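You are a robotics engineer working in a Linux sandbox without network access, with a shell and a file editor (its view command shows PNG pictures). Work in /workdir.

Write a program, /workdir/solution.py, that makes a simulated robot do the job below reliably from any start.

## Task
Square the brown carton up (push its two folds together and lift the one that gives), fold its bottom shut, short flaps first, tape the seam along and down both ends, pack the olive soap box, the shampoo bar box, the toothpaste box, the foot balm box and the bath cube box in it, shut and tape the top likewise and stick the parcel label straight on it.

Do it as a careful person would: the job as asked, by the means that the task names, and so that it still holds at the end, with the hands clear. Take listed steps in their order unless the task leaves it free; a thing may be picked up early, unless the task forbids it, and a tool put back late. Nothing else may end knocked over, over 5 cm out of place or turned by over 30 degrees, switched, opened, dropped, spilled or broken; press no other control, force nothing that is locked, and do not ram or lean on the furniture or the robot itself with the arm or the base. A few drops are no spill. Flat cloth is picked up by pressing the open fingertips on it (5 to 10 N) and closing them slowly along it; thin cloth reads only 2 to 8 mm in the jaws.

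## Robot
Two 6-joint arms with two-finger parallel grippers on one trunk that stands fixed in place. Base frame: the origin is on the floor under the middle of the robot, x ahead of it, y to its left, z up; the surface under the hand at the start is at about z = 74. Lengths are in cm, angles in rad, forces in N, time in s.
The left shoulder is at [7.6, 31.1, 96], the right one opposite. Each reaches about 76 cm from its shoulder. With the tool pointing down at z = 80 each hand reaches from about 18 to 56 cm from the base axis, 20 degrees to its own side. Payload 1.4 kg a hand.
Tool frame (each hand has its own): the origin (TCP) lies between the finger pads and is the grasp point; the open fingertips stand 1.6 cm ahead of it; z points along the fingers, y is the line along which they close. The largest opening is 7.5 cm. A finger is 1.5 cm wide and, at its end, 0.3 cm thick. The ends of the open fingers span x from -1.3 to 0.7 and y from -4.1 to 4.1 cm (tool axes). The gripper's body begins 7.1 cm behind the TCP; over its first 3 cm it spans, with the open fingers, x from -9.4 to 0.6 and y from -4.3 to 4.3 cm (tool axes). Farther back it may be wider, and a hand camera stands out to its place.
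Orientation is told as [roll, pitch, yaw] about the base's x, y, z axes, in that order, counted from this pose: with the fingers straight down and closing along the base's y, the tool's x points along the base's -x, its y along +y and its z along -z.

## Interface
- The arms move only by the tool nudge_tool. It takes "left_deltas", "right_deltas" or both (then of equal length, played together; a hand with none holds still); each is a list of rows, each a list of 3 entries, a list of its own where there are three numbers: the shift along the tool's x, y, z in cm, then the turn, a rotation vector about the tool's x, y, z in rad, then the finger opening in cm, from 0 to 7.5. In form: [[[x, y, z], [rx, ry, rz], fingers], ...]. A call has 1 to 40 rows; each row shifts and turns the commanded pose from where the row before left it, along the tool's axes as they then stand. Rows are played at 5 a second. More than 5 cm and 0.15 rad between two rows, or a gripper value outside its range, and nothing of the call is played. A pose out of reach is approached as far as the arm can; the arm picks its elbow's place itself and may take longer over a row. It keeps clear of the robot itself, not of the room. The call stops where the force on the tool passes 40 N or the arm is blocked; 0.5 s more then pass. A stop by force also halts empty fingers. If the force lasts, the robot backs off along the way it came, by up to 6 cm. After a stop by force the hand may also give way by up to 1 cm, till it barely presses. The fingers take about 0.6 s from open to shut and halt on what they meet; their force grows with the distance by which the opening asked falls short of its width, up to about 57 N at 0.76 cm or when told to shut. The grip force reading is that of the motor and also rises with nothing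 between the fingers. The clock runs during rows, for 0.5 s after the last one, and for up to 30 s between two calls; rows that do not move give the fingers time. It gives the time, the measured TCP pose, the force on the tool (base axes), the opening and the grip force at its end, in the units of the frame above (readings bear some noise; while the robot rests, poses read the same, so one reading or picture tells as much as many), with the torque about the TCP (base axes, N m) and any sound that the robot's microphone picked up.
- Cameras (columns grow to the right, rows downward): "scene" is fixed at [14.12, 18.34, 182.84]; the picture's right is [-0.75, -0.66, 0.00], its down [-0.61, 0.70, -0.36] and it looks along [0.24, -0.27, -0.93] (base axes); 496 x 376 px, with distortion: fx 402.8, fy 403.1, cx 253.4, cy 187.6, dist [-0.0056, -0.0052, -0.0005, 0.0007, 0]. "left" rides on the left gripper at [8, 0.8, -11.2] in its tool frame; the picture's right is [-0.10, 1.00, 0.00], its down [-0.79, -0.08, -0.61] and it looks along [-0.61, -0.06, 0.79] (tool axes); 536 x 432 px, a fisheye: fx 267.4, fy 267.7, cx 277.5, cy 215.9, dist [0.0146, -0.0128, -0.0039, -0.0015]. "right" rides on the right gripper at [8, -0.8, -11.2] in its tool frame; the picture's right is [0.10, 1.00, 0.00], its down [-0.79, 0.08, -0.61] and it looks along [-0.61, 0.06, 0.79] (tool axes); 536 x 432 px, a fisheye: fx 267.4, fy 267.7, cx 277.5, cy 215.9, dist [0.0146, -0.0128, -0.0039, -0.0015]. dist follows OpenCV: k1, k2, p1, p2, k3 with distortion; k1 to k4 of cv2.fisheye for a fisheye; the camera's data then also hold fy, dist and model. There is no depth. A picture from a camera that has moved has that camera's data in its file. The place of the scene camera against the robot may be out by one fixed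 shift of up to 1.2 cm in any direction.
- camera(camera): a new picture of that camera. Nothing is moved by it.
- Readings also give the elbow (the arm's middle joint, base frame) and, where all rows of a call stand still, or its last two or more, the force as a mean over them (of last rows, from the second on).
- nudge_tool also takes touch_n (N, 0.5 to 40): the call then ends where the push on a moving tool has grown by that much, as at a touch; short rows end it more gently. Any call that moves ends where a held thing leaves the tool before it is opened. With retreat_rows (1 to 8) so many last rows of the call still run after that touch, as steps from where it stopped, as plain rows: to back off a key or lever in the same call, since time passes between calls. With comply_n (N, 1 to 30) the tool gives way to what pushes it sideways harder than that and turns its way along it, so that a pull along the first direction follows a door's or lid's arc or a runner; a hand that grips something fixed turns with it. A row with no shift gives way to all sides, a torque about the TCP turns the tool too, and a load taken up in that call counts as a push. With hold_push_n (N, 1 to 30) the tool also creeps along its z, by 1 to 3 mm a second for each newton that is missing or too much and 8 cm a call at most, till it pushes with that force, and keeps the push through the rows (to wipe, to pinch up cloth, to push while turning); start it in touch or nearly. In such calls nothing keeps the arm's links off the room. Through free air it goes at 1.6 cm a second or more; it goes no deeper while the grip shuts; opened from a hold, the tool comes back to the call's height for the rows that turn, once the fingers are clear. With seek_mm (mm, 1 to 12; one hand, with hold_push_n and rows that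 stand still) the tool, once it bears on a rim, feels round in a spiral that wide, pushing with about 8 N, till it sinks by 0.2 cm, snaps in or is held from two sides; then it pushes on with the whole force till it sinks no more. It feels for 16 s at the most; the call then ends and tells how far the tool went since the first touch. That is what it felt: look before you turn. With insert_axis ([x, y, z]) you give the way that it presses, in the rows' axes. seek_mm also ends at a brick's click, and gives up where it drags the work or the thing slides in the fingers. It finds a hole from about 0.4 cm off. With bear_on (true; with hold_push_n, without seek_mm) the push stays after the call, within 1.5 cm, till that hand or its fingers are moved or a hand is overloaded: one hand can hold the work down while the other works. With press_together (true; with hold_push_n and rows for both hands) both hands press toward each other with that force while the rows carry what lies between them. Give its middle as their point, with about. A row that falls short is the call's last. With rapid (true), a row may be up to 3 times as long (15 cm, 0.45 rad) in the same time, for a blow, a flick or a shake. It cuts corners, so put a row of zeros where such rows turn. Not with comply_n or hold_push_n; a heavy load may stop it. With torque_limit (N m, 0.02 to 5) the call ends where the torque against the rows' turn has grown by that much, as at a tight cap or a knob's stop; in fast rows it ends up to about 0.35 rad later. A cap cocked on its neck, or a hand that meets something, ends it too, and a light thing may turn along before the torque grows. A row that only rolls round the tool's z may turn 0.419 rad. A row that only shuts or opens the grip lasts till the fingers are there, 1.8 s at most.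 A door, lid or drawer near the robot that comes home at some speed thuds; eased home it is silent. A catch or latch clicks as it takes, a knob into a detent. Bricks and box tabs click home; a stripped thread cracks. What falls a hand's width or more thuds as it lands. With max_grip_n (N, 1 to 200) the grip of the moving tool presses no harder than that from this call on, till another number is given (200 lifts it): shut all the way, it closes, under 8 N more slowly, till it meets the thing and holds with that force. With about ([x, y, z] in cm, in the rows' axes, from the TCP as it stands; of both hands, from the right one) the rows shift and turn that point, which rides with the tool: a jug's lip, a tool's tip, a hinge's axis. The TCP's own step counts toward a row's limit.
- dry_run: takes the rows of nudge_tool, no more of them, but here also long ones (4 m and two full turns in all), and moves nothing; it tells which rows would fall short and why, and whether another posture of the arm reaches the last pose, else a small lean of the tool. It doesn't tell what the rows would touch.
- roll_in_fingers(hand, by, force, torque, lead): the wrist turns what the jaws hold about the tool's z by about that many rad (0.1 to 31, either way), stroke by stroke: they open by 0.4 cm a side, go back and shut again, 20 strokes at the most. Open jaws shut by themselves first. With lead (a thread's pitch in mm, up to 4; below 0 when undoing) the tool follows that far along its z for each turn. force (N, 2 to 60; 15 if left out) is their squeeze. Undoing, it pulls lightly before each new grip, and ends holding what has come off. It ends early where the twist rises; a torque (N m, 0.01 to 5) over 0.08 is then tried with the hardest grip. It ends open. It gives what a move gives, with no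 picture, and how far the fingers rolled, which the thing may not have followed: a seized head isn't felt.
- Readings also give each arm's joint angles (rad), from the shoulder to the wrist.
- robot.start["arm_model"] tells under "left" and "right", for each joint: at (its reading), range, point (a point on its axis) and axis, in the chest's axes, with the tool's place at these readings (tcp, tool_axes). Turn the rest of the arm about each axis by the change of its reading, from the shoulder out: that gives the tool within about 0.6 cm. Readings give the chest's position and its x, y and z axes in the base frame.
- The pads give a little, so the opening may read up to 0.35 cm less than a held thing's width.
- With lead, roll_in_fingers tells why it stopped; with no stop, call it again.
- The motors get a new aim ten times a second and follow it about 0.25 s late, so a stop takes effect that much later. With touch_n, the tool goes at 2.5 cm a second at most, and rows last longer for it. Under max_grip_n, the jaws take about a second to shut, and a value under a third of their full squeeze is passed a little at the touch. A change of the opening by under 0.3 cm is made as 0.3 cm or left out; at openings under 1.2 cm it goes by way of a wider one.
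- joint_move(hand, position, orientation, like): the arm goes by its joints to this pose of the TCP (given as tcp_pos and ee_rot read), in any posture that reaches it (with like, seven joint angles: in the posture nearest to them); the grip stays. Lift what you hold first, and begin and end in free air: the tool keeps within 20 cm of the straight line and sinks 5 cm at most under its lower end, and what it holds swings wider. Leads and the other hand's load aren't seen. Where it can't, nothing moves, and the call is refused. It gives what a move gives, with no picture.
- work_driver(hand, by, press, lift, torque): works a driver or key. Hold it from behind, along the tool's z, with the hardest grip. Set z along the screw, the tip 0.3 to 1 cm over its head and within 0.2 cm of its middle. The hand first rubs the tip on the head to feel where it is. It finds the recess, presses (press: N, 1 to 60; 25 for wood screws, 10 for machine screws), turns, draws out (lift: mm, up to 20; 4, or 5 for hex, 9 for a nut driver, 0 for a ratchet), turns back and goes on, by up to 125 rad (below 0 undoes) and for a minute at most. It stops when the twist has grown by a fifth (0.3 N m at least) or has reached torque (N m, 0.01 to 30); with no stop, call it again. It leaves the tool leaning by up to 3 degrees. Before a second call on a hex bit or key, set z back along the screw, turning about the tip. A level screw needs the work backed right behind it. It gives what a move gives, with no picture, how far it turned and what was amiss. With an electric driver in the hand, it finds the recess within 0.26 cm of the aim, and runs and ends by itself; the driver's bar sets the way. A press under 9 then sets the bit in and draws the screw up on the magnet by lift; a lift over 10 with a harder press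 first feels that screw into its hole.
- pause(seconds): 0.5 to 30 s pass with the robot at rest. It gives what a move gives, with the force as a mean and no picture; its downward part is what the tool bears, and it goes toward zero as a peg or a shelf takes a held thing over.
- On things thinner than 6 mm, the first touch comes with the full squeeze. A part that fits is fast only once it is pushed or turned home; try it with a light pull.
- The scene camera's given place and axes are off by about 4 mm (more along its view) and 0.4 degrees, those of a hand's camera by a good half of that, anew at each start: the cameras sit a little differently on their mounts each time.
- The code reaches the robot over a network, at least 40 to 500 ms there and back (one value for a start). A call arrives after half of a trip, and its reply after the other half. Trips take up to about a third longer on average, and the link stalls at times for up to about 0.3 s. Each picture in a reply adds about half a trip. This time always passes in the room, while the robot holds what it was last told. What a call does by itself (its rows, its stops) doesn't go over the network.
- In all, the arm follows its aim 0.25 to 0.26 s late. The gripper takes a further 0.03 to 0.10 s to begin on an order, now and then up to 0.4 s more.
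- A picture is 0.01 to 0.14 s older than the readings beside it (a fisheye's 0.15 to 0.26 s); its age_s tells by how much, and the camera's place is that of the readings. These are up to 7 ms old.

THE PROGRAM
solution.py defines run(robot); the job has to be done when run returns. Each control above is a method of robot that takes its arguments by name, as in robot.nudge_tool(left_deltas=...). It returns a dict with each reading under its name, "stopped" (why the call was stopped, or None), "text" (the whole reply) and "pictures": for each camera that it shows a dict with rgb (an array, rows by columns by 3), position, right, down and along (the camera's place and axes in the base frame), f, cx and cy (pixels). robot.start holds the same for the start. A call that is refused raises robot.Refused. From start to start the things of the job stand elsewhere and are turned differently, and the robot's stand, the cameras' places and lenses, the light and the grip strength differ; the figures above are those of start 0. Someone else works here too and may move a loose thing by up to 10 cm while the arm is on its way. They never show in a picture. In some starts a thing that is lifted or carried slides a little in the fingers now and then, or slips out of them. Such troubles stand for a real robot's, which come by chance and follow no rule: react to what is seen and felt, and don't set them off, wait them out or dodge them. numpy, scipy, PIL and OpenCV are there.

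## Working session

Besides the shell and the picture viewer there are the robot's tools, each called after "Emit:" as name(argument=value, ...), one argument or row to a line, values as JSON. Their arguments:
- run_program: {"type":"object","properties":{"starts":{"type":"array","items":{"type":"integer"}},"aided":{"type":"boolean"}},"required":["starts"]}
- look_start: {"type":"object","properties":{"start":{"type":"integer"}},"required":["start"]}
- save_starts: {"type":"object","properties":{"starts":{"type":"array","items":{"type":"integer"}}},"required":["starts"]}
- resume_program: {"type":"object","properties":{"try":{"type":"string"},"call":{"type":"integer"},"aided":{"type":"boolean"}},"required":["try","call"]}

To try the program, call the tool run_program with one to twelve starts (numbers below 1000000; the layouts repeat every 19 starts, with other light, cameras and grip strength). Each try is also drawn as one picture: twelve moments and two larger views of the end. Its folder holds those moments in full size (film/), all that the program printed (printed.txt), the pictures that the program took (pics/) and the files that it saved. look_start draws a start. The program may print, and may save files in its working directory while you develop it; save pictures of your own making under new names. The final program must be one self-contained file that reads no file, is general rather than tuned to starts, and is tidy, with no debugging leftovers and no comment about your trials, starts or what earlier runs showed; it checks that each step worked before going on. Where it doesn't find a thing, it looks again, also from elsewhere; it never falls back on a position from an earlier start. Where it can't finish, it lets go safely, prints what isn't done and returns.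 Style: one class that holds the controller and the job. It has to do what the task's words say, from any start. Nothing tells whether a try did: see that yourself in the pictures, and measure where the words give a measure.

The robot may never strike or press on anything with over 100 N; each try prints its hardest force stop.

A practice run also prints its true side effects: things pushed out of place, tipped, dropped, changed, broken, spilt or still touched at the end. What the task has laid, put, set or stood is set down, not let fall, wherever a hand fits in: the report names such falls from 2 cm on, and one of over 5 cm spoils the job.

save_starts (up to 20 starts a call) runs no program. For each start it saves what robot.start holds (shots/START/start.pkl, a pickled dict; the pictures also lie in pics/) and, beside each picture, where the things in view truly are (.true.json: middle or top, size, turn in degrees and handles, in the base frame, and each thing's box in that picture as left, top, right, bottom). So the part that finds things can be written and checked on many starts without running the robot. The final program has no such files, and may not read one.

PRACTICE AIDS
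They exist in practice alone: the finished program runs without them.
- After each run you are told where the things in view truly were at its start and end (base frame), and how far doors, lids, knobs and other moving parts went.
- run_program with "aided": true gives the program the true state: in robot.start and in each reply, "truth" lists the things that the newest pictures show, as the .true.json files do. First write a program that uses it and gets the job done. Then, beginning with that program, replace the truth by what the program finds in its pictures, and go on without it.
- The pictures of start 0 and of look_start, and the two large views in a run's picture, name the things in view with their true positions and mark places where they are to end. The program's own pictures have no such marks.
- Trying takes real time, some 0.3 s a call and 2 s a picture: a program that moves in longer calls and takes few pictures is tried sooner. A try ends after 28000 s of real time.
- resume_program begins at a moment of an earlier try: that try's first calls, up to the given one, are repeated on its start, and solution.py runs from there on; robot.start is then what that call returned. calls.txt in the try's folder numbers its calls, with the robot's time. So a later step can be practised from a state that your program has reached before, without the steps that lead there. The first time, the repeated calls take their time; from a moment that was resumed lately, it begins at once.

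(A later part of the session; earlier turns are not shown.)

```bash
cd /workdir; cat src/b_sight.py
```

```text
# ---- pictures ----
# A picture: its tint (log of red and of blue over green) and its light (log), both against the table's grey;
# the camera's place, axes (columns: right, down, along) and lens; the balls that cover the robot's arms.
View = namedtuple("View", "tint light position R lens balls")
TINTS = {"card": (0.21, -0.32), "tape": (0.42, -0.60), "handle": (-0.30, 0.32), "olive soap box": (-0.38, -0.41),
         "shampoo bar box": (-0.44, -0.04), "foot balm box": (0.52, -0.70), "bath cube box": (0.26, 0.47)}
SHEET = Block(np.array([8.6, 0.0, 86.1]), turned([0, 1, 0], 35.6), np.array([0.1, 21.0, 14.85]))  # the leaflet


def developed(picture, balls):
    logs = np.log(cv2.GaussianBlur(np.asarray(picture["rgb"], np.float32), (0, 0), 0.6) + 6)
    tint, light = logs[..., [0, 2]] - logs[..., [1]], logs.mean(-1)
    pale = (light > 3.9) & (np.abs(tint - [0.05, -0.07]).max(-1) < 0.16)
    counts, reds, blues = np.histogram2d(*tint[pale].T, bins=60, range=[[-0.3, 0.3]] * 2)
    red, blue = np.unravel_index(ndimage.gaussian_filter(counts, 1.5).argmax(), counts.shape)
    tint -= np.array([reds[red], blues[blue]], np.float32) + 0.005
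    grey = pale & (np.abs(tint).max(-1) < 0.04)
    u, _, v = np.linalg.svd(np.column_stack([picture[axis] for axis in ("right", "down", "along")]))
    lens = (np.array([picture["f"], picture.get("fy", picture["f"])]), np.array([picture["cx"], picture["cy"]]),
            np.array(picture.get("dist", np.zeros(5)), float), picture.get("model") == "fisheye")
    return View(tint, light - (np.median(light[grey]) if grey.any() else 4.8), np.array(picture["position"], float),
                u @ v, lens, balls)


def through_lens(lens, local):
    """The pixels of points that are given in the camera's axes."""
    focal, centre, k, fisheye = lens
    if fisheye:
        r = np.hypot(local[..., 0], local[..., 1]) + 1e-9
        angle = np.minimum(np.arctan2(r, local[..., 2]), 1.35)
        return local[..., :2] * (angle * np.polyval([*k[3::-1], 1], angle ** 2) / r)[..., None] * focal + centre
    x, y = (np.clip(local[..., axis] / np.maximum(local[..., 2], 1e-3), -1.5, 1.5) for axis in (0, 1))
    rr = x * x + y * y
    stretch = 1 + rr * (k[0] + rr * (k[1] + rr * k[4])) + 2 * k[2] * y + 2 * k[3] * x
    return np.stack([x * stretch + k[3] * rr, y * stretch + k[2] * rr], -1) * focal + centre


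def project(view, points):
    return through_lens(view.lens, (points - view.position) @ view.R)


def sight_lines(view, pixels):
    focal, centre, _, fisheye = view.lens
    flat = (pixels - centre) / focal
    for _ in range(4):
        r = np.linalg.norm(flat, axis=-1, keepdims=True) + 1e-9
        local = np.concatenate([flat * np.sin(r) / r, np.cos(r)] if fisheye else [flat, 1 + 0 * r], -1)
        flat = flat + (pixels - through_lens(view.lens, local)) / focal
    return unit(local) @ view.R.T


def at_height(view, pixels, z):
    lines = sight_lines(view, np.asarray(pixels, float))
    return view.position + lines * (z - view.position[2]) / np.minimum(lines[..., 2:], -0.05)


def sampled(image, pixels, outside=0.0):
    return ndimage.map_coordinates(image, np.moveaxis(pixels[..., ::-1], -1, 0), order=1, cval=outside)


def likeness(view, colour):
    """How much each pixel has of a colour, from 0 to 1."""
    if colour == "white":
        return np.clip((view.light - 0.05) / 0.3, 0, 1) * (np.abs(view.tint).max(-1) < 0.22)
    if colour == "pale":
        steps, size = np.uint8(np.clip(60 * view.light + 180, 0, 255)), 161 if view.lens[3] else 45
        around = np.maximum(cv2.medianBlur(steps, size), cv2.morphologyEx(steps, cv2.MORPH_OPEN, np.ones((size // 2,) * 2)))
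        shade = np.clip(((np.float32(steps) - around) / 60 - 0.05) / 0.25, 0, 1) * (np.abs(view.tint).max(-1) < 0.16)
        return cv2.morphologyEx(shade, cv2.MORPH_CLOSE, np.ones((size // 30 * 2 + 1,) * 2))
    if colour == "print":
        paper = np.float32(likeness(view, "white"))
        sheet = cv2.morphologyEx(paper, cv2.MORPH_CLOSE, cv2.getStructuringElement(cv2.MORPH_ELLIPSE, (21, 21)))
        return sheet * np.clip(cv2.GaussianBlur(sheet - paper, (0, 0), 12) / 0.08 - 0.6, 0, 1)
    if colour == "dark":
        return np.clip((-0.3 - view.light) / 0.5, 0, 1)
    tint = np.array(TINTS[colour], np.float32)
    share = view.tint @ tint / (tint @ tint)
    astray = np.abs(view.tint @ [-tint[1], tint[0]]) / (tint @ tint) / np.maximum(share, 0.5)
    return np.clip(1.25 * share - 0.15, 0, 1) * np.clip(2.2 - 4 * astray, 0, 1)


def first_hits(blocks, eye, lines):
    """For each sight line: how far it goes, the block that it meets (-1: none), and the normal of that face."""
    centres, axes, halves = (np.array(part) for part in zip(*blocks))
    origins = np.einsum("mi,mij->mj", eye - centres, axes)
    ways = np.einsum("ni,mij->nmj", lines, axes) + 1e-12
    spans = np.abs(halves / ways)
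    entries = -origins / ways - spans
    far = entries.max(-1)
    far[(far > (entries + 2 * spans).min(-1)) | (far < 0)] = 1e4
    rows, met = np.arange(len(lines)), far.argmin(1)
    return far[rows, met], np.where(far[rows, met] < 1e4, met, -1), axes[met, :, entries[rows, met].argmax(-1)]


def in_sight(view, points, screens=()):
    """Which points lie in the picture and are hidden neither by the arms nor by these blocks."""
    pixels, off = project(view, points), points - view.position
    far, size = np.linalg.norm(off, axis=1), np.array(view.light.shape[::-1])
    seen = (pixels > 3).all(1) & (pixels < size - 4).all(1) & (off @ view.R[:, 2] > 0.45 * far)
    centres, radii = view.balls[:, :3] - view.position, view.balls[:, 3]
    ahead = unit(off) @ centres.T
    seen &= ~((ahead > 0) & (ahead < far[:, None]) & (dot(centres, centres) - ahead ** 2 < radii ** 2)).any(1)
    return seen & (first_hits(screens, view.position, unit(off))[0] > far - 0.3) if len(screens) else seen


def visible_edges(view, blocks, colours, screens):
    """Points on the edges that show: their blocks, their places in them, the way across each edge in the picture,
    and whether that way leads out of the block's colour."""
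    owners, places, ways = [], [], []
    for owner, block in enumerate(blocks):
        step = 5 * np.linalg.norm(block.centre - view.position) / view.lens[0][0]
        for axis in np.flatnonzero(block.half > 0.3 * step):
            count = int(min(2 * block.half[axis] / step + 2, 24))
            grid = np.meshgrid(*(np.linspace(-1, 1, 2 * count + 1)[1::2] if k == axis else (-1, 1) for k in range(3)))
            places.append(np.stack(grid, -1).reshape(-1, 3))
            owners += [owner] * 4 * count
            ways += [block.R[:, axis]] * 4 * count
    owners, places = np.array(owners), np.vstack(places)
    points = placed(blocks, owners, places)
    pixels, far = project(view, points), np.linalg.norm(points - view.position, axis=1)
    along = project(view, points + 0.1 * np.array(ways)) - pixels
    across = unit(along[:, ::-1] * [1, -1] + 1e-9)
    (far_a, a, face_a), (far_b, b, face_b) = (
        first_hits(blocks, view.position, sight_lines(view, pixels + side * 0.3 * across)) for side in (1, -1))
    kinds = np.array([*colours, ""])
    rim = (kinds[a] == kinds[owners]) != (kinds[b] == kinds[owners])
    fold = (a >= 0) & (b >= 0) & ((np.abs(dot(face_a, face_b)) < 0.9) | (np.abs(far_a - far_b) > 1.5))
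    keep = (rim | fold) & (np.minimum(far_a, far_b) > far - 0.6) & in_sight(view, points, screens)
    return owners[keep], places[keep], (across * np.where(kinds[a] == kinds[owners], -1, 1)[:, None])[keep], rim[keep]


def placed(blocks, owners, places):
    centres, axes, halves = (np.array(part)[owners] for part in zip(*blocks))
    return centres + np.einsum("nij,nj->ni", axes, places * halves)


Fit = namedtuple("Fit", "values covariance support count")


def fit_edges(model, colours, mean, spread, screens=(), folds=0.5, rounds=5):
    """The values at which a model's edges lie on those of a picture. `model` gives the view and blocks of these
    colours for any values, which are known beforehand by their mean and spread."""
    values = mean = np.asarray(mean, float)
    prior, shades = np.diag(np.square(spread)), {colour: likeness(model(mean)[0], colour) for colour in set(colours)}
    steps, known = 0.02 * np.sqrt(np.diag(prior)), np.linalg.inv(prior)
    for level in np.geomspace(1.0, 0.06, rounds):
        view, blocks = model(values)
        owners, places, across, rim = visible_edges(view, blocks, colours, screens)
        if len(owners) < 8:
            return Fit(mean, prior, 0.0, 0)
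        points = placed(blocks, owners, places)
        pixels, far = project(view, points), np.median(np.linalg.norm(points - view.position, axis=1))
        shifts = [model(values + step) for step in np.diag(steps)]
        levers = np.column_stack([dot(project(v, placed(b, owners, places)) - pixels, across) for v, b in shifts]) / steps
        widths = np.clip(level * np.sqrt(dot(levers @ prior, levers)), 1.0, 25.0)
        offsets = np.arange(-int(2.5 * widths.max()) - 3, int(2.5 * widths.max()) + 3.1, 0.5)
        line = pixels[:, None] + offsets[:, None] * across[:, None]
        strength = np.abs(ndimage.gaussian_filter1d(sampled(view.light, line), 1.5, order=1))
        strength = folds * strength / (strength + 0.04) * (strength / ndimage.maximum_filter1d(strength + 1e-6, 7)) ** 2
        for colour, shade in shades.items():
            mine = rim & (np.array(colours)[owners] == colour)
            fall = np.maximum(-ndimage.gaussian_filter1d(sampled(shade, line[mine]), 2.0, order=1), 0)
            strength[mine] = np.minimum(fall / 0.11, 1.3) ** 2 + 0.4 * strength[mine]
        change = np.zeros(len(mean))
        for narrowing in np.geomspace(1.0, 0.4, 8):
            width = np.maximum(widths * narrowing, 0.9)[:, None]
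            mass = strength ** 2 * np.exp(-0.5 * ((offsets - (levers @ change)[:, None]) / width) ** 2)
            total = mass.sum(1) + 1e-9
            weights = total / (total + 0.8) / (1.5 * (width[:, 0] ** 2 + 0.2))
            covariance = np.linalg.inv(levers.T * weights @ levers + known)
            change = covariance @ (levers.T @ (weights * (mass @ offsets) / total) + known @ (mean - values))
        values = values + change
        near = np.abs(offsets - (levers @ change)[:, None]) < max(1.1, 0.17 * view.lens[0][0] / far)
        support, count = np.minimum((strength * near).max(1), 0.7)[rim].sum() / 0.7 / max(rim.sum(), 1), int(rim.sum())
    return Fit(values, covariance, support, count)


def level_block(x, y, z, size, yaw=0.0):
    return Block(np.array([x, y, z], float), turned(UP, yaw), np.array(size, float) / 2)


def moved(blocks, x, y, yaw, z=0.0):
    R = turned(UP, yaw)
    return [Block(R @ block.centre + [x, y, z], R @ block.R, block.half) for block in blocks]


def looks_of(name):
    """A thing's parts by colour, from the lowest up, as it lies at the origin."""
    if name == "toothpaste box":
        return [("pale", [level_block(0, 0, TABLE + BOXES[name][2], (*BOXES[name][:2], 0.02))])]
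    if name in BOXES:
        return [(name, bulk_of(name))]
    if name == "gun":
        roll, hub = ([level_block(3.7, 1.05, z, (wide, 0.27 * wide, high), yaw) for yaw in range(0, 180, 30)]
                     for wide, z, high in ((10.4, 76.9, 4.9), (6.9, 79.4, 0.1)))
        handle = [level_block(-8.9, -1.66, 76.9, size) for size in ((12.8, 2.2, 2.5), (12.8, 1.4, 3.3))]
        return [("handle", handle), ("tape", roll), ("handle", hub)]
    if name == "feeder":
        return [("dark", [level_block(2.6, 0, 77.7, (11.8, 12, 7.4))]), ("white", [level_block(0, 0, 81.5, LABEL)])]
    if name == "label":
        return [("white", [level_block(0, 0, TABLE + 2 * HINGE[1] + CARD, LABEL)])]
    if name == "leaflet":
        return [("print", [SHEET])]
    return [("card", [level_block(0, 0, 74.5, (39, 26, 1.0))])]


def bulk_of(name):
    """The room that a thing takes up, as it lies at the origin."""
    if name in BOXES:
        return [level_block(0, 0, TABLE + BOXES[name][2] / 2, BOXES[name])]
    if name == "leaflet":
        return [Block(np.array([8.6, 0.0, 86.1]), turned([0, 1, 0], 35.6), np.array([1.8, 22.5, 17.0]))]
    nose = [level_block(11.5, -3.6, 76.9, (7.6, 4.0, 5.8), -20)] if name == "gun" else []
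    return [block for _, blocks in looks_of(name) for block in blocks][:8] + nose


def onto(view, points, z):
    """Where the sight lines to these points meet a level plane."""
    return view.position + (points - view.position) * (z - view.position[2]) / (points[..., 2:] - view.position[2])


def from_above(view, image, z, middle, reach, screens):
    """A picture laid onto a level plane, three pixels a centimetre, and where the table is in sight through it."""
    across = np.arange(-reach, reach, 1 / 3)
    points = np.stack(np.broadcast_arrays(middle[0] + across, middle[1] + across[:, None], z), -1)
    seen = in_sight(view, onto(view, points[1::3, 1::3].reshape(-1, 3), TABLE), screens).reshape(len(points[1::3]), -1)
    seen = cv2.resize(seen.astype(np.float32), points.shape[:2], interpolation=cv2.INTER_NEAREST)
    return cv2.remap(image.astype(np.float32), project(view, points).astype(np.float32), None, cv2.INTER_LINEAR), seen


def search(view, parts, middle, reach, yaws, screens, askew=180):
    """Where within reach of a place a thing's parts best match a picture: how well, and the thing's x, y and yaw.
    It faces the robot to within `askew` degrees."""
    z = parts[-1][1][0].centre[2]

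    def shadows(blocks, yaw):
        return [onto(view, corners([block]), z)[:, :2] - middle for block in moved(blocks, *middle, yaw)]

    radius = int(max(np.abs(shadows(blocks, yaw)).max() for _, blocks in parts for yaw in yaws)) + 3
    across = np.arange(-reach - radius, reach + radius, 1 / 3)
    bearings = np.degrees(np.arctan2(middle[1] + across[:, None], middle[0] + across))
    nearness = np.hypot(across[:, None], across) / reach
    layers = [from_above(view, likeness(view, colour), z, middle, reach + radius, screens) for colour, _ in parts]
    found = []
    for yaw in yaws:
        score, masks = 0, np.zeros((len(parts), 6 * radius + 1, 6 * radius + 1), np.uint8)
        for mask, (_, blocks) in zip(masks, parts):
            for shadow in shadows(blocks, yaw):
                cv2.fillConvexPoly(mask, cv2.convexHull(np.int32(24 * (shadow + radius))), 1, shift=3)
        for k, (shade, seen) in enumerate(layers):
            ring = cv2.dilate(masks[k], cv2.getStructuringElement(cv2.MORPH_ELLIPSE, (11, 11)))
            alike = masks[[j > k or colour == parts[k][0] for j, (colour, _) in enumerate(parts)]]
            for sign, kernel in ((1, masks[k] & ~masks[k + 1:].any(0)), (-1, ring & ~alike.any(0))):
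                total, weight = (cv2.filter2D(layer, -1, np.float32(kernel / max(kernel.sum(), 1)), borderType=cv2.BORDER_CONSTANT)
                                 for layer in (shade * seen, seen))
                score = score + sign * (total + 0.02 * (1 - sign)) / (weight + 0.04) * np.clip(2.5 * weight, 0, 1)
        score *= (np.abs(wrapped(bearings - yaw)) <= askew) * (nearness <= 1) * (1 - 0.1 * nearness ** 2)
        row, column = np.unravel_index(score.argmax(), score.shape)
        found.append((float(score.max()) / len(parts), middle[0] + across[column], middle[1] + across[row], yaw))
    return max(found)


def table_outline(view, known):
    """The corners of what shows of the table, or is known to lie on it."""
    grey = (np.abs(cv2.GaussianBlur(view.tint, (0, 0), 1.5)).max(-1) < 0.035) & (np.abs(view.light + 0.13) < 0.35)
    shade, seen = from_above(view, grey, TABLE, (45, -10), 70, ())
    regions = ndimage.label(ndimage.binary_opening(shade * seen > 0.5, iterations=5))[0]
    largest = regions == 1 + np.bincount(regions.ravel())[1:].argmax()
    return cv2.convexHull(np.float32([*np.argwhere(largest)[:, ::-1] / 3 + [45 - 70, -10 - 70], *known]))


def shadow_of(view, blocks):
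    """The pixels of the scene camera that these blocks cover."""
    mask = np.zeros(view.light.shape, np.uint8)
    for outline_ in project(view, corners(blocks)).reshape(-1, 8, 2):
        cv2.fillConvexPoly(mask, cv2.convexHull(np.int32(8 * outline_)), 1, shift=3)
    return mask


def card_evidence(view, others):
    """For each pixel of the scene camera: 1 where it shows the carton, -1 where it does not, 0 where there is no telling."""
    hidden = cv2.dilate(shadow_of(view, others), np.ones((5, 5), np.uint8))
    for pixel, ball in zip(project(view, view.balls[:, :3]), view.balls):
        size = view.lens[0][0] * ball[3] / max((ball[:3] - view.position) @ view.R[:, 2], 10)
        cv2.circle(hidden, tuple(np.int32(pixel).tolist()), int(size), 1, -1)
    coloured = np.clip(np.linalg.norm(view.tint, axis=-1) / 0.1 - 2.2, 0, 1)
    return np.float32(2 * np.maximum(likeness(view, "card"), 0.75 * coloured) - 1) * (1 - hidden)


def match_carton(view, evidence, tube, reach):
    """Shifts a carton by up to `reach` to where it covers most of the evidence. Gives that sum, and the carton."""
    mask = shadow_of(view, panels(tube))
    x, y, wide, high = cv2.boundingRect(mask)
    if not wide:
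        return -np.inf, tube
    slack = int(reach * view.lens[0][0] / np.linalg.norm(tube.centre - view.position))
    window = np.pad(evidence, slack)[y:y + high + 2 * slack, x:x + wide + 2 * slack]
    _, best, _, shift = cv2.minMaxLoc(cv2.matchTemplate(window, np.float32(mask[y:y + high, x:x + wide]), cv2.TM_CCORR))
    return best, tube._replace(centre=at_height(view, project(view, tube.centre) + shift - slack, tube.centre[2]))
```

```bash
cd /workdir; cat src/c_motion.py
```

```text
class CartonPacker:
    """The controller of the two arms, and the job."""

    def __init__(self, robot):
        self.robot = robot
        self.last = robot.start
        self.random = np.random.default_rng(1)
        self.held, self.carrying = dict.fromkeys(SIDE), dict.fromkeys(SIDE)
        self.arms = dict(AS_READ)
        self.aim, self.sent = {}, {}
        for hand in SIDE:
            self.take_up(hand, float(self.last[hand + "_finger_gap"]))
        self.blocks = {"robot": [Block(np.array([0.0, 0.0, 80.0]), np.eye(3), np.array([16.0, 40.0, 10.0])),
                                 Block(np.array([-7.0, 0.0, 140.0]), np.eye(3), np.array([5.0, 5.0, 50.0]))]}
        self.carton = self.table = self.spots = self.gun_home = None
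        self.poses, self.packed = {}, []
        self.tries = 0

    # ---------------------------------------------------------------- moving the arms

    def read_joints(self, hand):
        R = Rotation.from_euler("xyz", self.last[hand + "_ee_rot"]).as_matrix() @ TOOL_DOWN
        return inverse_kinematics(AS_READ[hand], np.array(self.last[hand + "_tcp_pos"], float), R)[0]

    def pose(self, hand):
        """The tool's pose, as far as it is known."""
        return chain(self.arms[hand], self.read_joints(hand))[2:]

    def point(self, hand, at=TIP):
        p, R = self.pose(hand)
        return p + R @ at

    def opening(self, hand):
        return float(self.last[hand + "_finger_gap"])

    def take_up(self, hand, gap):
        """Go on from where the hand stands."""
        self.aim[hand] = Aim(*self.pose(hand), gap, np.zeros(3), TIP)
        self.sent[hand] = self.command(hand, self.aim[hand])

    def command(self, hand, aim):
        """The pose to ask for, so that the soft joints give the aim under its push and the held weight."""
        arm, load, torque = self.arms[hand], self.held[hand], np.zeros(6)
        q = inverse_kinematics(arm, aim.p, aim.R)[0]
        if aim.push is not None and np.any(aim.push):
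            torque += joint_torques(arm, q, aim.p + aim.R @ (TIP if aim.at is None else aim.at), aim.push)
        if load:
            torque += joint_torques(arm, q, aim.p + aim.R @ load.centre, load.weight * UP)
        if torque.any():
            torque *= min(1.0, MOST_LEAD / max(np.linalg.norm(chain(arm, q + torque / STIFFNESS)[2] - aim.p), 1.0))
        return chain(AS_READ[hand], q + torque / STIFFNESS)[2:]

    def felt(self, hand, at=TIP):
        """The force that the tool puts on things at its point `at`, from how far the joints have given."""
        arm, load, q, (p, R) = self.arms[hand], self.held[hand], self.read_joints(hand), self.pose(hand)
        torque = (inverse_kinematics(AS_READ[hand], *self.sent[hand])[0] - q) * STIFFNESS
        if load:
            torque -= joint_torques(arm, q, p + R @ load.centre, load.weight * UP)
        trust = 1 / np.array([50.0, 50.0, 50.0, 8.0, 8.0, 8.0])
        levers = joint_torques(arm, q, p + R @ at, np.eye(3))
        return np.linalg.lstsq(levers * trust[:, None], torque * trust, rcond=None)[0]

    def completed(self, hand, path):
        """The path from the present aim on, with what each aim leaves open filled in."""
        full = [self.aim[hand]]
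        for aim in [path] if isinstance(path, Aim) else path:
            before = full[-1]
            full.append(Aim(before.p if aim.p is None else np.asarray(aim.p, float),
                            before.R if aim.R is None else aim.R,
                            before.gap if aim.gap is None else aim.gap,
                            np.zeros(3) if aim.push is None else np.asarray(aim.push, float),
                            before.at if aim.at is None else aim.at))
        return full

    @staticmethod
    def between(a, b, t):
        R = blended(a.R, b.R, t)
        point = (1 - t) * (a.p + a.R @ b.at) + t * (b.p + b.R @ b.at)
        return Aim(point - R @ b.at, R, b.gap, (1 - t) * a.push + t * b.push, b.at)

    def move(self, left=None, right=None, step=3.0, turn=0.11, rest=0, **options):
        """Takes one hand or both through their aims, leg by leg together."""
        paths = {hand: self.completed(hand, path) for hand, path in (("left", left), ("right", right))
                 if path is not None}
        legs = max(len(path) for path in paths.values()) - 1
        counts = np.ones(legs, int)
        for hand, path in paths.items():
            path += [path[-1]] * (legs + 1 - len(path))
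            poses = [self.sent[hand]] + [self.command(hand, aim) for aim in path[1:]]
            for k, (a, b) in enumerate(zip(poses, poses[1:])):
                size = max(np.linalg.norm(b[0] - a[0]) / step, np.linalg.norm(rotvec(a[1].T @ b[1])) / turn)
                counts[k] = max(counts[k], int(np.ceil(size - 1e-6)))
        rows = {}
        for hand, path in paths.items():
            aims = [self.between(a, b, (k + 1) / n) for a, b, n in zip(path, path[1:], counts) for k in range(n)]
            rows[hand] = [(aim, self.command(hand, aim)) for aim in aims + [aims[-1]] * rest]
            if min(self.reach(hand, *zip(*(pose for _, pose in rows[hand]))), self.solved(hand, aims)[1].min()) < -0.005:
                raise Trouble(f"the {hand} arm does not reach far enough")
        for first in range(0, int(counts.sum()) + rest, 40):
            if self.play({hand: r[first:first + 40] for hand, r in rows.items()}, options):
                return False
        return True

    def play(self, rows, options):
        """One call of the robot. Tells whether it ended early."""
        deltas = {}
        for hand, steps in rows.items():
            p, R = self.sent[hand]
            deltas[hand + "_deltas"] = []
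            for aim, (next_p, next_R) in steps:
                shift, twist = R.T @ (next_p - p), rotvec(R.T @ next_R)
                shift *= min(1.0, 4.95 / max(np.linalg.norm(shift), 1e-9))
                twist *= min(1.0, 0.149 / max(np.linalg.norm(twist), 1e-9))
                deltas[hand + "_deltas"].append([shift.tolist(), twist.tolist(), min(float(aim.gap), 7.5)])
                p, R = p + R @ shift, R @ Rotation.from_rotvec(twist).as_matrix()
            self.aim[hand], self.sent[hand] = steps[-1][0], (p, R)
        self.last = self.robot.nudge_tool(**deltas, **options)
        short = "out of reach" in self.last["text"]
        if short or self.last["stopped"]:
            for hand in rows:
                self.take_up(hand, self.aim[hand].gap)
        if short:
            raise Trouble("a move fell short: " + re.search(r".*out of reach.*", self.last["text"]).group())
        for hand in rows:
            if self.carrying[hand] and f"({hand} hand): the held thing left" in (self.last["stopped"] or ""):
                name, self.held[hand], self.carrying[hand] = self.carrying[hand][0], None, None
                self.take_up(hand, self.aim[hand].gap)
                raise Trouble(f"the {name} has slipped out of the fingers")
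        return bool(self.last["stopped"])

    def wait(self, seconds):
        self.last = self.robot.pause(seconds=seconds)

    def fingers(self, hand, gap, rest=3, **options):
        self.move(**{hand: self.aim[hand]._replace(gap=gap)}, rest=rest, **options)

    def shifted(self, hand, by, gap=None):
        """The present aim, shifted and without its push."""
        return Aim(self.aim[hand].p + by, self.aim[hand].R, gap)

    # ---------------------------------------------------------------- keeping clear of things

    def tool_balls(self, hand, gap=None):
        load = self.held[hand]
        if load:
            return np.vstack([hand_balls(self.opening(hand)), load.balls])
        return hand_balls(self.aim[hand].gap if gap is None else gap)

    @contextlib.contextmanager
    def unloaded(self, hand):
        """For planning how to set down what a hand holds."""
        load, self.held[hand] = self.held[hand], None
        try:
            yield
        finally:
            self.held[hand] = load

    def solved(self, hand, aims):
        """The joint angles for these aims, and how far they are from any limit."""
        return inverse_kinematics(self.arms[hand], np.array([aim.p for aim in aims]), np.array([aim.R for aim in aims]))

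    @staticmethod
    def reach(hand, places, axes):
        """How far from any limit these commands keep."""
        return inverse_kinematics(AS_READ[hand], np.array(places), np.array(axes))[1].min()

    def joints(self, hand):
        return self.solved(hand, [self.aim[hand]])[0][0]

    def arms_apart(self, hand, q, other_q, gap=None, other_gap=None):
        mine, my_radii = arm_balls(self.arms[hand], q, self.tool_balls(hand, gap))
        its, its_radii = arm_balls(self.arms[OTHER[hand]], other_q, self.tool_balls(OTHER[hand], other_gap))
        squares = (dot(mine, mine)[..., :, None] + dot(its, its)[..., None, :]
                   - 2 * mine @ np.swapaxes(its, -1, -2))
        return (np.sqrt(np.maximum(squares, 0)) - my_radii[:, None] - its_radii).min((-1, -2)) - 1.5

    def clearance(self, hand, q, gap=None, ignore=()):
        """The least distance of the arm at these joint angles from the table, the things and the robot."""
        centres, radii = arm_balls(self.arms[hand], q, self.tool_balls(hand, gap))
        distance = np.full(centres.shape[:-1], 99.0) if "table" in ignore else centres[..., 2] - TABLE
        for name, blocks in self.blocks.items():
            if name not in ignore:
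                for block in blocks:
                    distance = np.minimum(distance, block_distance(block, centres))
        least = (distance - radii).min(-1)
        own = np.linalg.norm(centres[..., 13:, None, :] - centres[..., None, :8, :], axis=-1)
        least = np.minimum(least, (own - radii[13:, None] - radii[:8]).min((-1, -2)) + 1.0)
        if "arm" not in ignore:
            least = np.minimum(least, self.arms_apart(hand, q, self.joints(OTHER[hand]), gap))
        return least

    def rate(self, hand, aims, ignore=(), gap=None):
        """How well the arm reaches all these aims (rad), and how clear it keeps there (cm)."""
        q, margins = self.solved(hand, aims)
        reach = margins.min()
        if len(q) > 1 and np.abs(np.diff(q[:, 3:], axis=0)).max() > 2.0:
            reach = -1.0
        if reach < 0.02:
            return reach, -99.0
        if any(aim.push is not None for aim in aims):
            reach = min(reach, self.reach(hand, *zip(*(self.command(hand, aim) for aim in aims))))
        return reach, self.clearance(hand, q, aims[0].gap if gap is None else gap, ignore).min()

    def ranked(self, hand, plan, options, ignore=(), need=0.3, enough=2.5, count=1):
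        """The options whose aims, as `plan` gives them, cost least, are well reached and keep clear."""
        found = []
        for cost, option in options:
            if len(found) == count and -cost <= found[-1][0]:
                break
            aims = plan(hand, *option)
            reach, clear = self.rate(hand, aims, ignore)
            if reach > 0.03 and clear >= need:
                found.append((-cost - 4 * max(0.25 - reach, 0) - 0.5 * max(enough - clear, 0), option, aims))
                found = sorted(found, key=lambda f: -f[0])[:count]
        return found

    def choose(self, hands, plan, options, what, **rules):
        """The best hand and option."""
        found = [(score, hand, option) for hand in hands
                 for score, option, _ in self.ranked(hand, plan, options, **rules)]
        if not found:
            raise NoWay(f"there is no way to {what}")
        print("   choose", what, re.sub(r"np.float64.([-0-9]+(.[0-9]{1,2})?)[0-9]*.", r"\1", str(found)))  #dbg
        return max(found, key=lambda f: f[0])[1:]

    def choose_pair(self, plan, options, what, ignore=(), count=12, **rules):
        """An option for each hand, such that the arms keep apart while they go through them together."""
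        options = options if isinstance(options, dict) else dict.fromkeys(SIDE, options)
        found = {hand: [(score, option, self.solved(hand, aims)[0], aims[0].gap) for score, option, aims in
                        self.ranked(hand, plan, options[hand], (*ignore, "arm"), count=count, **rules)] for hand in SIDE}
        best, best_score = None, -np.inf
        for left, right in itertools.product(found["left"], found["right"]):
            if left[0] + right[0] > best_score:
                apart = self.arms_apart("left", left[2], right[2], left[3], right[3]).min()
                score = left[0] + right[0] - 0.5 * max(2.0 - apart, 0)
                if apart > 0 and score > best_score:
                    best, best_score = {"left": left[1], "right": right[1]}, score
        if not best:
            raise NoWay(f"there is no way to {what}")
        print("   pair", what, round(best_score, 2), best, [F(self.rate(h, plan(h, *best[h]), (*ignore, "arm")), 2) for h in SIDE])  #dbg
        return best

    def route(self, hand, goal, gap, ignore):
        """Joint angles of a free way from where the arm is to the goal."""
        start = self.joints(hand)
        at_ends = self.clearance(hand, np.array([start, goal]), gap, ignore)

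        def line(a, b):
            return np.linspace(a, b, int(np.abs(b - a).max() / 0.04) + 2)

        def spare(q):
            off = np.abs(q[:, None] - np.array([start, goal])).max(-1)
            return self.clearance(hand, q, gap, ignore) - np.minimum(3.0, (at_ends - 0.3 + 4 * off).min(-1))

        def free(a, b):
            return spare(line(a, b)).min() >= 0

        straight = line(start, goal)
        arch = np.abs(np.sin(np.linspace(0, np.pi, len(straight))))[:, None] ** 0.6 * [0, -1, 0, 0, 0, 0]
        ways = [way for way in (straight + rise * min(len(straight) / 15, 1) * arch for rise in (0, 0.14, 0.3))
                if spare(way).min() >= 0 and way[:, 1].min() > LIMITS[1, 0]]
        if ways:
            return max(ways, key=lambda way: np.minimum(spare(way), 4.0).mean())
        usual = np.array([[-1.6, -0.9, 0.3, -9, 0.3, -9], [1.3, 1.2, 2.4, 9, 2.8, 9], start, goal])
        low = np.maximum(LIMITS[:, 0] + 0.05, usual.min(0))
        high = np.minimum(LIMITS[:, 1] - 0.05, usual.max(0) + 0.15)
        trees = [[(start, None)], [(goal, None)]]
        for k in range(1500):
            tree, facing = trees[k % 2], trees[1 - k % 2]
            target = self.random.uniform(low, high)
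            if k % 4 < 2:
                near = tree[self.random.integers(len(tree))][0]
                target = np.clip(near + self.random.normal([0, -0.25, -0.1, 0.1, 0, 0], 0.25), low, high)
            parent = min(tree, key=lambda node: np.linalg.norm(node[0] - target))
            q = parent[0] + (target - parent[0]) * min(1.0, 0.7 / np.linalg.norm(target - parent[0]))
            if not free(parent[0], q):
                continue
            tree.append((q, parent))
            across = min(facing, key=lambda node: np.linalg.norm(node[0] - q))
            if free(q, across[0]):
                halves = []
                for node in (tree[-1], across)[::1 if k % 2 == 0 else -1]:
                    halves.append([])
                    while node:
                        halves[-1].append(node[0])
                        node = node[1]
                way = np.vstack([line(a, b)[:-1] for a, b in itertools.pairwise(halves[0][::-1] + halves[1])] + [goal])
                for _ in range(30):
                    a, b = sorted(self.random.integers(len(way), size=2))
                    if b > a + 2 and free(way[a], way[b]):
                        way = np.vstack([way[:a], line(way[a], way[b]), way[b + 1:]])
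                return way
        raise Trouble(f"the {hand} arm finds no free way")

    def paced(self, hand, way, count=None):
        """So many joint angles along a way that the tool goes evenly, a row each."""
        p, R = chain(self.arms[hand], way)[2:]
        turns = np.linalg.norm(rotvec(np.swapaxes(R[:-1], 1, 2) @ R[1:]), axis=1)
        sizes = np.maximum.reduce([np.linalg.norm(np.diff(p, axis=0), axis=1) / 3.8, turns / 0.125,
                                   np.abs(np.diff(way, axis=0)).max(1) / 0.2])
        gone = np.concatenate([[0], np.cumsum(sizes + 1e-6)])
        marks = np.linspace(0, gone[-1], (count or int(gone[-1]) + 1) + 1)[1:]
        return np.column_stack([np.interp(marks, gone, angles) for angles in way.T])

    def travel(self, left=None, right=None, ignore=(), rest=0):
        """Takes one hand or both through free air to their aims."""
        aims = {hand: self.completed(hand, aim)[-1] for hand, aim in (("left", left), ("right", right))
                if aim is not None}
        goals = {}
        for hand, aim in aims.items():
            goals[hand], margin = inverse_kinematics(self.arms[hand], aim.p, aim.R)
            if margin < 0:
                raise Trouble(f"the {hand} arm does not reach far enough")
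        gaps = {hand: max(aim.gap, self.aim[hand].gap) for hand, aim in aims.items()}
        both = len(aims) == 2
        ways = {hand: self.route(hand, goals[hand], gaps[hand], tuple(ignore) + ("arm",) * both) for hand in aims}
        count = max(len(self.paced(hand, way)) for hand, way in ways.items())
        ways = {hand: self.paced(hand, way, count) for hand, way in ways.items()}
        if both:
            apart = self.arms_apart("left", ways["left"], ways["right"])
            if apart.min() < min(3.0, apart[0] - 0.3, apart[-1] - 0.3):
                order = sorted(aims, key=lambda h: -self.arms_apart(h, goals[h], self.joints(OTHER[h])))
                for hand in order:
                    self.travel(**{hand: aims[hand]}, ignore=ignore, rest=rest)
                return
        paths = {hand: [Aim(p, R, aims[hand].gap, None, np.zeros(3)) for p, R in zip(*chain(self.arms[hand], way)[2:])]
                 for hand, way in ways.items()}
        if not self.move(**paths, step=4.9, turn=0.148, rest=rest):
            raise Trouble("an arm met something on its way")

    def park(self, *hands):
        away = [hand for hand in hands or SIDE if np.abs(self.joints(hand) - PARKED).max() > 0.1]
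        if away:
            self.travel(**{hand: Aim(*chain(self.arms[hand], PARKED)[2:]) for hand in away})
```

```bash
cd /workdir; cat src/d_see.py
```

```text
    # ---------------------------------------------------------------- seeing

    def look(self, camera):
        """A new picture, with the camera where it is known to be."""
        picture = self.robot.camera(camera=camera)["pictures"][camera]
        balls = []
        for hand in SIDE:
            tool = self.tool_balls(hand, self.opening(hand))
            centres, radii = arm_balls(self.arms[hand], self.read_joints(hand),
                                       tool[tool[:, 0] < 1] if hand == camera else tool)
            balls.append(np.column_stack([centres, radii + (0.25 if hand == camera else 1.5)]))
        view = developed(picture, np.vstack(balls))
        if camera == "scene":
            return view
        (read_p, read_R), (p, R) = chain(AS_READ[camera], self.read_joints(camera))[2:], self.pose(camera)
        return view._replace(position=p + R @ ((view.position - read_p) @ read_R + self.arms[camera].eye),
                             R=R @ read_R.T @ view.R)

    def screens(self, *but):
        """What may hide a thing or be taken for it."""
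        but += CARTON if "flat" in but or "label" in but else ()
        names = ("feeder", "leaflet", "gun", "toothpaste box", "walls", "short flaps", "long flaps")
        return [PLATE] + [block for name in names if name not in but for block in self.blocks.get(name, ())]

    def set_pose(self, name, pose):
        self.poses[name] = np.array(pose, float)
        if name == "flat":
            u = heading(pose[2])
            self.note(on_table(Tube(np.array([*pose[:2], 0.0]), np.column_stack([u, UP, np.cross(u, UP)]), 2.0, False,
                                    (0, 0, 0, 0))))
        else:
            self.blocks[name] = moved(bulk_of(name), *pose)

    def refine(self, name, view, pose, wide=1.0):
        """Fits a thing's edges to a picture, from this pose on. Tells whether they lie on edges there."""
        parts = [("white", [SHEET])] if name == "leaflet" else looks_of(name)
        colours, blocks = zip(*((colour, block) for colour, blocks in parts for block in blocks))
        screens = self.screens(name)
        values, rise = [*pose, 0.0], 0.6 if view.lens[3] else 0.01
        for spread in ((0.5 * wide, 0.5 * wide, 5, rise), (0.25 * wide, 0.25 * wide, 3, rise / 2)):
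            fit = fit_edges(lambda v: (view, moved(blocks, *v)), colours, values, spread, screens, rounds=3)
            values, pose, support = fit.values, fit.values[:3], fit.support
        self.dbg_found(name, view, F(values[3]), support, pose)  #dbg
        shown = min(in_sight(view, outline(moved(blocks, *pose)), [PLATE]).mean() for _, blocks in parts)
        if support < (0.4 if name == "leaflet" else 0.65) or shown < 0.25:
            return False
        if name in self.poses and name not in ("gun", "feeder"):
            period = 90 if name in BOXES and BOXES[name][0] < 6 else 180
            pose[2] = self.poses[name][2] + wrapped(pose[2] - self.poses[name][2], period)
        self.set_pose(name, pose)
        return True

    def find(self, name, view, near=None, reach=16):
        """Looks for a thing on the table in a picture, all over or near a place. Tells whether it is there."""
        parts, screens = looks_of(name), self.screens(name)
        yaws = {"gun": range(-120, 91, 10), "feeder": range(-90, 91, 10), "leaflet": range(-70, 71, 5),
                "flat": range(-175, 0, 5)}.get(name, range(0, 180, 10))
        askew = {"leaflet": 22, "feeder": 75}.get(name, 180)
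        middle, reach = ((45, -10), 64) if near is None else (near, reach)
        score, *pose = search(view, parts, np.array(middle, float), reach, yaws, screens, askew)
        if np.hypot(*np.subtract(pose[:2], middle)) > 2:
            score, *pose = search(view, parts, np.array(pose[:2]), 5, yaws, screens, askew)
        if name in self.poses:
            unturned = search(view, parts, np.array(pose[:2]), 5, [self.poses[name][2]], screens, askew)
            score, *pose = unturned if unturned[0] > score - 0.04 else (score, *pose)
        self.score = score  #dbg
        if name == "leaflet":
            return score > 0.15 and self.refine(name, view, pose, 4.0)
        least = 0.55 if name == "gun" else 0.42 if name in BOXES and not view.lens[3] else 0.28
        return score > least and self.refine(name, view, pose)

    def confirm(self, name, camera):
        """Takes a last look at a thing before the hand goes for it."""
        before, view = self.poses[name], self.look(camera)
        if not (self.refine(name, view, before, 1.6) or self.find(name, view, before[:2], 12)):
            raise Trouble(f"the {name} is not where it was")
        if np.linalg.norm((self.poses[name] - before) * [1, 1, 0.1]) > 4:
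            raise Trouble(f"the {name} has been moved")

    def locate(self, name, view=None):
        """Finds a thing with the scene camera, or else with the hands' cameras."""
        if view is None:
            self.park()
            view = self.look("scene")
        if name in self.poses and self.find(name, view, self.poses[name][:2], 12) or self.find(name, view):
            return
        spots = [(38, -55), (55, -48), (20, -55), (60, -30), (42, -10), (24, 5), (62, 0), (28, 28), (55, 25), (42, 45)]
        likely = self.poses.get(name, (42, 25) if name in BOXES else (44, -48))[:2]
        for spot in sorted([likely, *spots], key=lambda spot: np.hypot(*np.subtract(spot, likely))):
            hand = "left" if spot[1] > 0 else "right"
            if self.look_at(hand, np.array([*spot, TABLE]), 34) and self.find(name, self.look(hand), spot, 22):
                return
        raise Trouble(f"the {name} is not to be seen")

    def look_at(self, hand, target, far, like=(180, 10, 0), face=UP):
        """Brings a hand's camera to look at a point on a face of something, in a posture like the given one.
        Tells whether there is a way to."""
        sight = heading(25 if face[2] else 39) @ [[0, 0, 1], [-1, 0, 0], [0, 0, 0]]

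        def axes(*posture):
            return tilted(*posture, unit((target - SHOULDERS[hand]) * [1, 1, 0]))

        def plan(_, *posture):
            return [fingertip(target - far * axes(*posture) @ sight, axes(*posture), 7.5, None, CAMERA)]

        options = choices(graded(range(0, 360, 30), like[0], 100), graded(range(-30, 61, 15), like[1], 60),
                          graded(range(-50, 51, 25), like[2], 80))
        options = [(cost, posture) for cost, posture in options if -axes(*posture) @ sight @ face > 0.3 + 0.2 * face[2]]
        found = self.ranked(hand, plan, options, need=2.0, enough=4.0)
        if found:
            self.travel(**{hand: found[0][2][0]}, rest=2)
        return bool(found)

    def survey(self):
        """Finds all things, and how the arms and the scene camera are out."""
        self.park()
        view = self.look("scene")
        names = ("leaflet", "feeder", "gun", "flat", *BOXES)
        missing = [name for name in names if not self.find(name, view)]
        if "flat" in missing:
            self.locate("flat", view)
        for hand in SIDE:
            self.calibrate(hand, [name for name in names if name not in missing and name != "leaflet"])
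            self.park(hand)
        view = self.look("scene")
        for name in names[1:]:
            self.locate(name, view)
        self.table = table_outline(view, [pose[:2] for pose in self.poses.values()])
        grid = np.array([(x, y, TABLE + 1.5) for x in range(22, 63, 3) for y in range(-5, 56, 3)])
        self.spots = grid[in_sight(view, grid, [PLATE])]

    def calibrate(self, hand, names):
        """Looks at the things in several postures, and works out how the arm differs from its readings."""
        parts = [(colour, block) for name in names if name != "flat" for colour, blocks in looks_of(name)
                 for block in moved(blocks, *self.poses[name])] + [("card", block) for block in panels(self.carton)]
        colours, blocks = zip(*parts)
        side, sightings, errors = SIDE[hand], [], np.zeros(12)

        def arm_with(values):
            """The arm for errors that are counted in their usual sizes. Its tool is near to where it is read."""
            offsets = np.radians([0, 0.4, 0.6, 0, 0, 0] + values[:6] * [0.8, 0.6, 0.6, 3.5, 1.7, 1.7])
            astray = chain(AS_READ[hand], WORKING + offsets)[2] - chain(AS_READ[hand], WORKING)[2]
            return Arm(side, SHOULDERS[hand] - astray + values[6:9] * [0.9, 1.0, 0.3], offsets, 0.25 * values[9:])

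        def misses(values):
            arm, (q, seen_p, seen_R, weights) = arm_with(values), map(np.array, zip(*sightings))
            p, R = chain(arm, q)[2:]
            off = np.hstack([p + R @ arm.eye - seen_p, np.degrees(rotvec(R @ np.swapaxes(seen_R, 1, 2)))])
            off = np.einsum("nij,nj->ni", weights, off)
            return np.append(values, off / (1 + dot(off, off)[:, None] / 16) ** 0.4)

        middle = np.array([*self.carton.centre[:2], TABLE]) + [0, 6 * side, 0]
        for *like, x, y, far in SIGHTINGS:
            if not self.look_at(hand, middle + [x, side * y, 0], far, like):
                continue
            view, (p, R) = self.look(hand), self.pose(hand)
            p = p + R @ self.arms[hand].eye

            def model(values):
                twist, tcp = cv2.Rodrigues(np.radians(values[3:]))[0], p + values[:3]
                balls = np.column_stack([tcp + (view.balls[:, :3] - p) @ twist.T, view.balls[:, 3]])
                return view._replace(position=tcp + twist @ (view.position - p), R=twist @ view.R, balls=balls), blocks

            fit = fit_edges(model, colours, np.zeros(6), [1.0] * 3 + [3.5] * 3, [PLATE], folds=0.3, rounds=7)
            print("   calibrate", hand, F(fit.values), F(fit.support, 2), fit.count)  #dbg
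            if fit.support > 0.6 and fit.count > 80:
                spread = fit.covariance + np.diag([0.12] * 3 + [0.25] * 3) ** 2
                sightings.append((self.read_joints(hand), p + fit.values[:3],
                                  cv2.Rodrigues(np.radians(fit.values[3:]))[0] @ R, np.linalg.inv(np.linalg.cholesky(spread))))
                errors, q = least_squares(misses, errors).x, self.joints(hand)
                self.arms[hand] = arm_with(errors)
                self.aim[hand] = Aim(*chain(self.arms[hand], q)[2:], self.aim[hand].gap, np.zeros(3), TIP)
        if len(sightings) < 4:
            raise Trouble(f"the {hand} hand's camera does not show the things as they are expected")
        print("   offsets", F(errors), "misses", F(np.linalg.norm(misses(errors)[12:].reshape(-1, 6), axis=1)))  #dbg

    def carton_evidence(self):
        """A new picture of the scene camera, what may hide the carton in it, and where it shows the carton."""
        view, screens = self.look("scene"), self.screens(*CARTON, "toothpaste box")
        boxes = [block for name in BOXES for block in self.blocks.get(name, ())]
        return view, screens, card_evidence(view, screens + boxes)

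    def approach(self, **aims):
        """Takes hands to the carton, and makes sure that it is still there."""
        self.travel(**aims)
        view, _, evidence = self.carton_evidence()
        here, (best, tube) = match_carton(view, evidence, self.carton, 1.5)[0], match_carton(view, evidence, self.carton, 12)
        print("      still", F([best / max(here, 1), np.linalg.norm(tube.centre - self.carton.centre)], 2))  #dbg
        if best > 1.15 * here and np.linalg.norm(tube.centre - self.carton.centre) > 3:
            raise Trouble("the carton has been moved")

    def see_carton(self, *others):
        """Finds the carton about where it is taken to be or farther off, as it is taken to be or in another shape.
        Its flaps show too poorly from above to be judged by the picture. Gives the picture."""
        self.park()
        view, screens, evidence = self.carton_evidence()
        found, expected = [], self.carton
        for turns, reach, doubt in ((range(-12, 13, 4), 6, 0.0), (range(-90, 90, 6), 25, 0.03)):
            for shape in (expected, *others):
                tube, support = self.fit_carton(view, evidence, screens, shape, turns, reach)
                agreement = self.carton_agrees(view, evidence, tube)
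                odd = max(shape.flaps) < 30 and not self.top_agrees(view, tube)
                found.append((agreement + 0.25 * support - doubt - 0.02 * (shape is not expected) - 0.2 * odd,
                              agreement, support, tube))
            score, agreement, support, tube = max(found, key=lambda f: f[0])
            if agreement > 0.88 and support > 0.6 and score > 1.02:
                break
        self.dbg_carton(view, expected, tube, support, agreement, [f[0] for f in found])  #dbg
        if agreement < 0.8:
            raise Trouble("the carton is not in a shape that can be made out")
        self.note(on_table(tube._replace(flaps=expected.flaps)))
        self.table = table_outline(view, self.table[:, 0])
        return view

    @staticmethod
    def carton_agrees(view, evidence, tube):
        """The share of the carton's picture, as seen or as modelled, in which the two agree."""
        mask = shadow_of(view, panels(tube)) > 0
        regions = ndimage.label(ndimage.binary_opening(evidence > 0.1))[0]
        seen = np.isin(regions, regions[mask]) & (regions > 0)
        hull = cv2.fillConvexPoly(np.uint8(mask), cv2.convexHull(np.int32(project(view, corners(panels(tube))))), 1)
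        seen &= mask | (hull == 0)
        mask &= evidence != 0
        return (mask & seen).sum() / max((mask | seen).sum(), 1)

    @staticmethod
    def top_agrees(view, tube):
        """Whether the carton's top shows what it should: a plain wall, the taped bottom or the way in."""
        blocks, upright = panels(tube), round(tube.R[2, 2])
        middle = tube.centre if upright else max(blocks[:4], key=lambda wall: wall.centre[2]).centre
        along, aside = np.meshgrid(np.arange(-8, 8.1), np.arange(-4, 4.1))
        pixels = project(view, [*middle[:2], corners(blocks)[:, 2].max()] + along[..., None] * tube.R[:, 0]
                         + aside[..., None] * np.cross(UP, tube.R[:, 0]))
        tan, light = sampled(view.tint @ unit(TINTS["tape"]), pixels), sampled(view.light, pixels)
        tape, card = (tan > 0.62) & (light > -0.7), (tan > 0.2) & (light > -0.38)
        print('      top', upright, F([np.mean(tape | card), tape.mean()], 2))  #dbg
        shown = 1 if np.mean(tape | card) < 0.7 else -1 if tape.mean() > 0.15 else 0
        return shown == upright

    @staticmethod
    def fit_carton(view, evidence, screens, shape, turns, reach):
        """The best fit of the carton, turned by any of these angles and shifted by up to `reach`, and its support."""
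        def changed(tube, x=0.0, y=0.0, turn=0.0, shear=0.0, *bends):
            return on_table(tube._replace(centre=tube.centre + [x, y, 0], R=turned(UP, turn) @ tube.R, shear=tube.shear + shear,
                                          flaps=tuple(np.add(tube.flaps, bends or 0))))

        loose = not shape.shut and max(shape.flaps) < 60
        shears = [s for s in range(-24, 25, 8) if 0 < shape.shear + s < 140] if loose else [0]
        _, tube = max((match_carton(view, evidence, changed(shape, 0, 0, turn, shear), reach)
                       for turn in turns for shear in shears), key=lambda found: found[0])
        for scale in (1.0, 0.5):
            spread = scale * np.array([0.6, 0.6, 3.0, 5.0 if loose else 2.5 - 2.4 * tube.shut, *[12.0] * 4])
            fit = fit_edges(lambda v: (view, panels(changed(tube, *v))), ["card"] * 12, np.zeros(8), spread, screens, rounds=3)
            tube = changed(tube, *fit.values)
        return tube, fit.support
```

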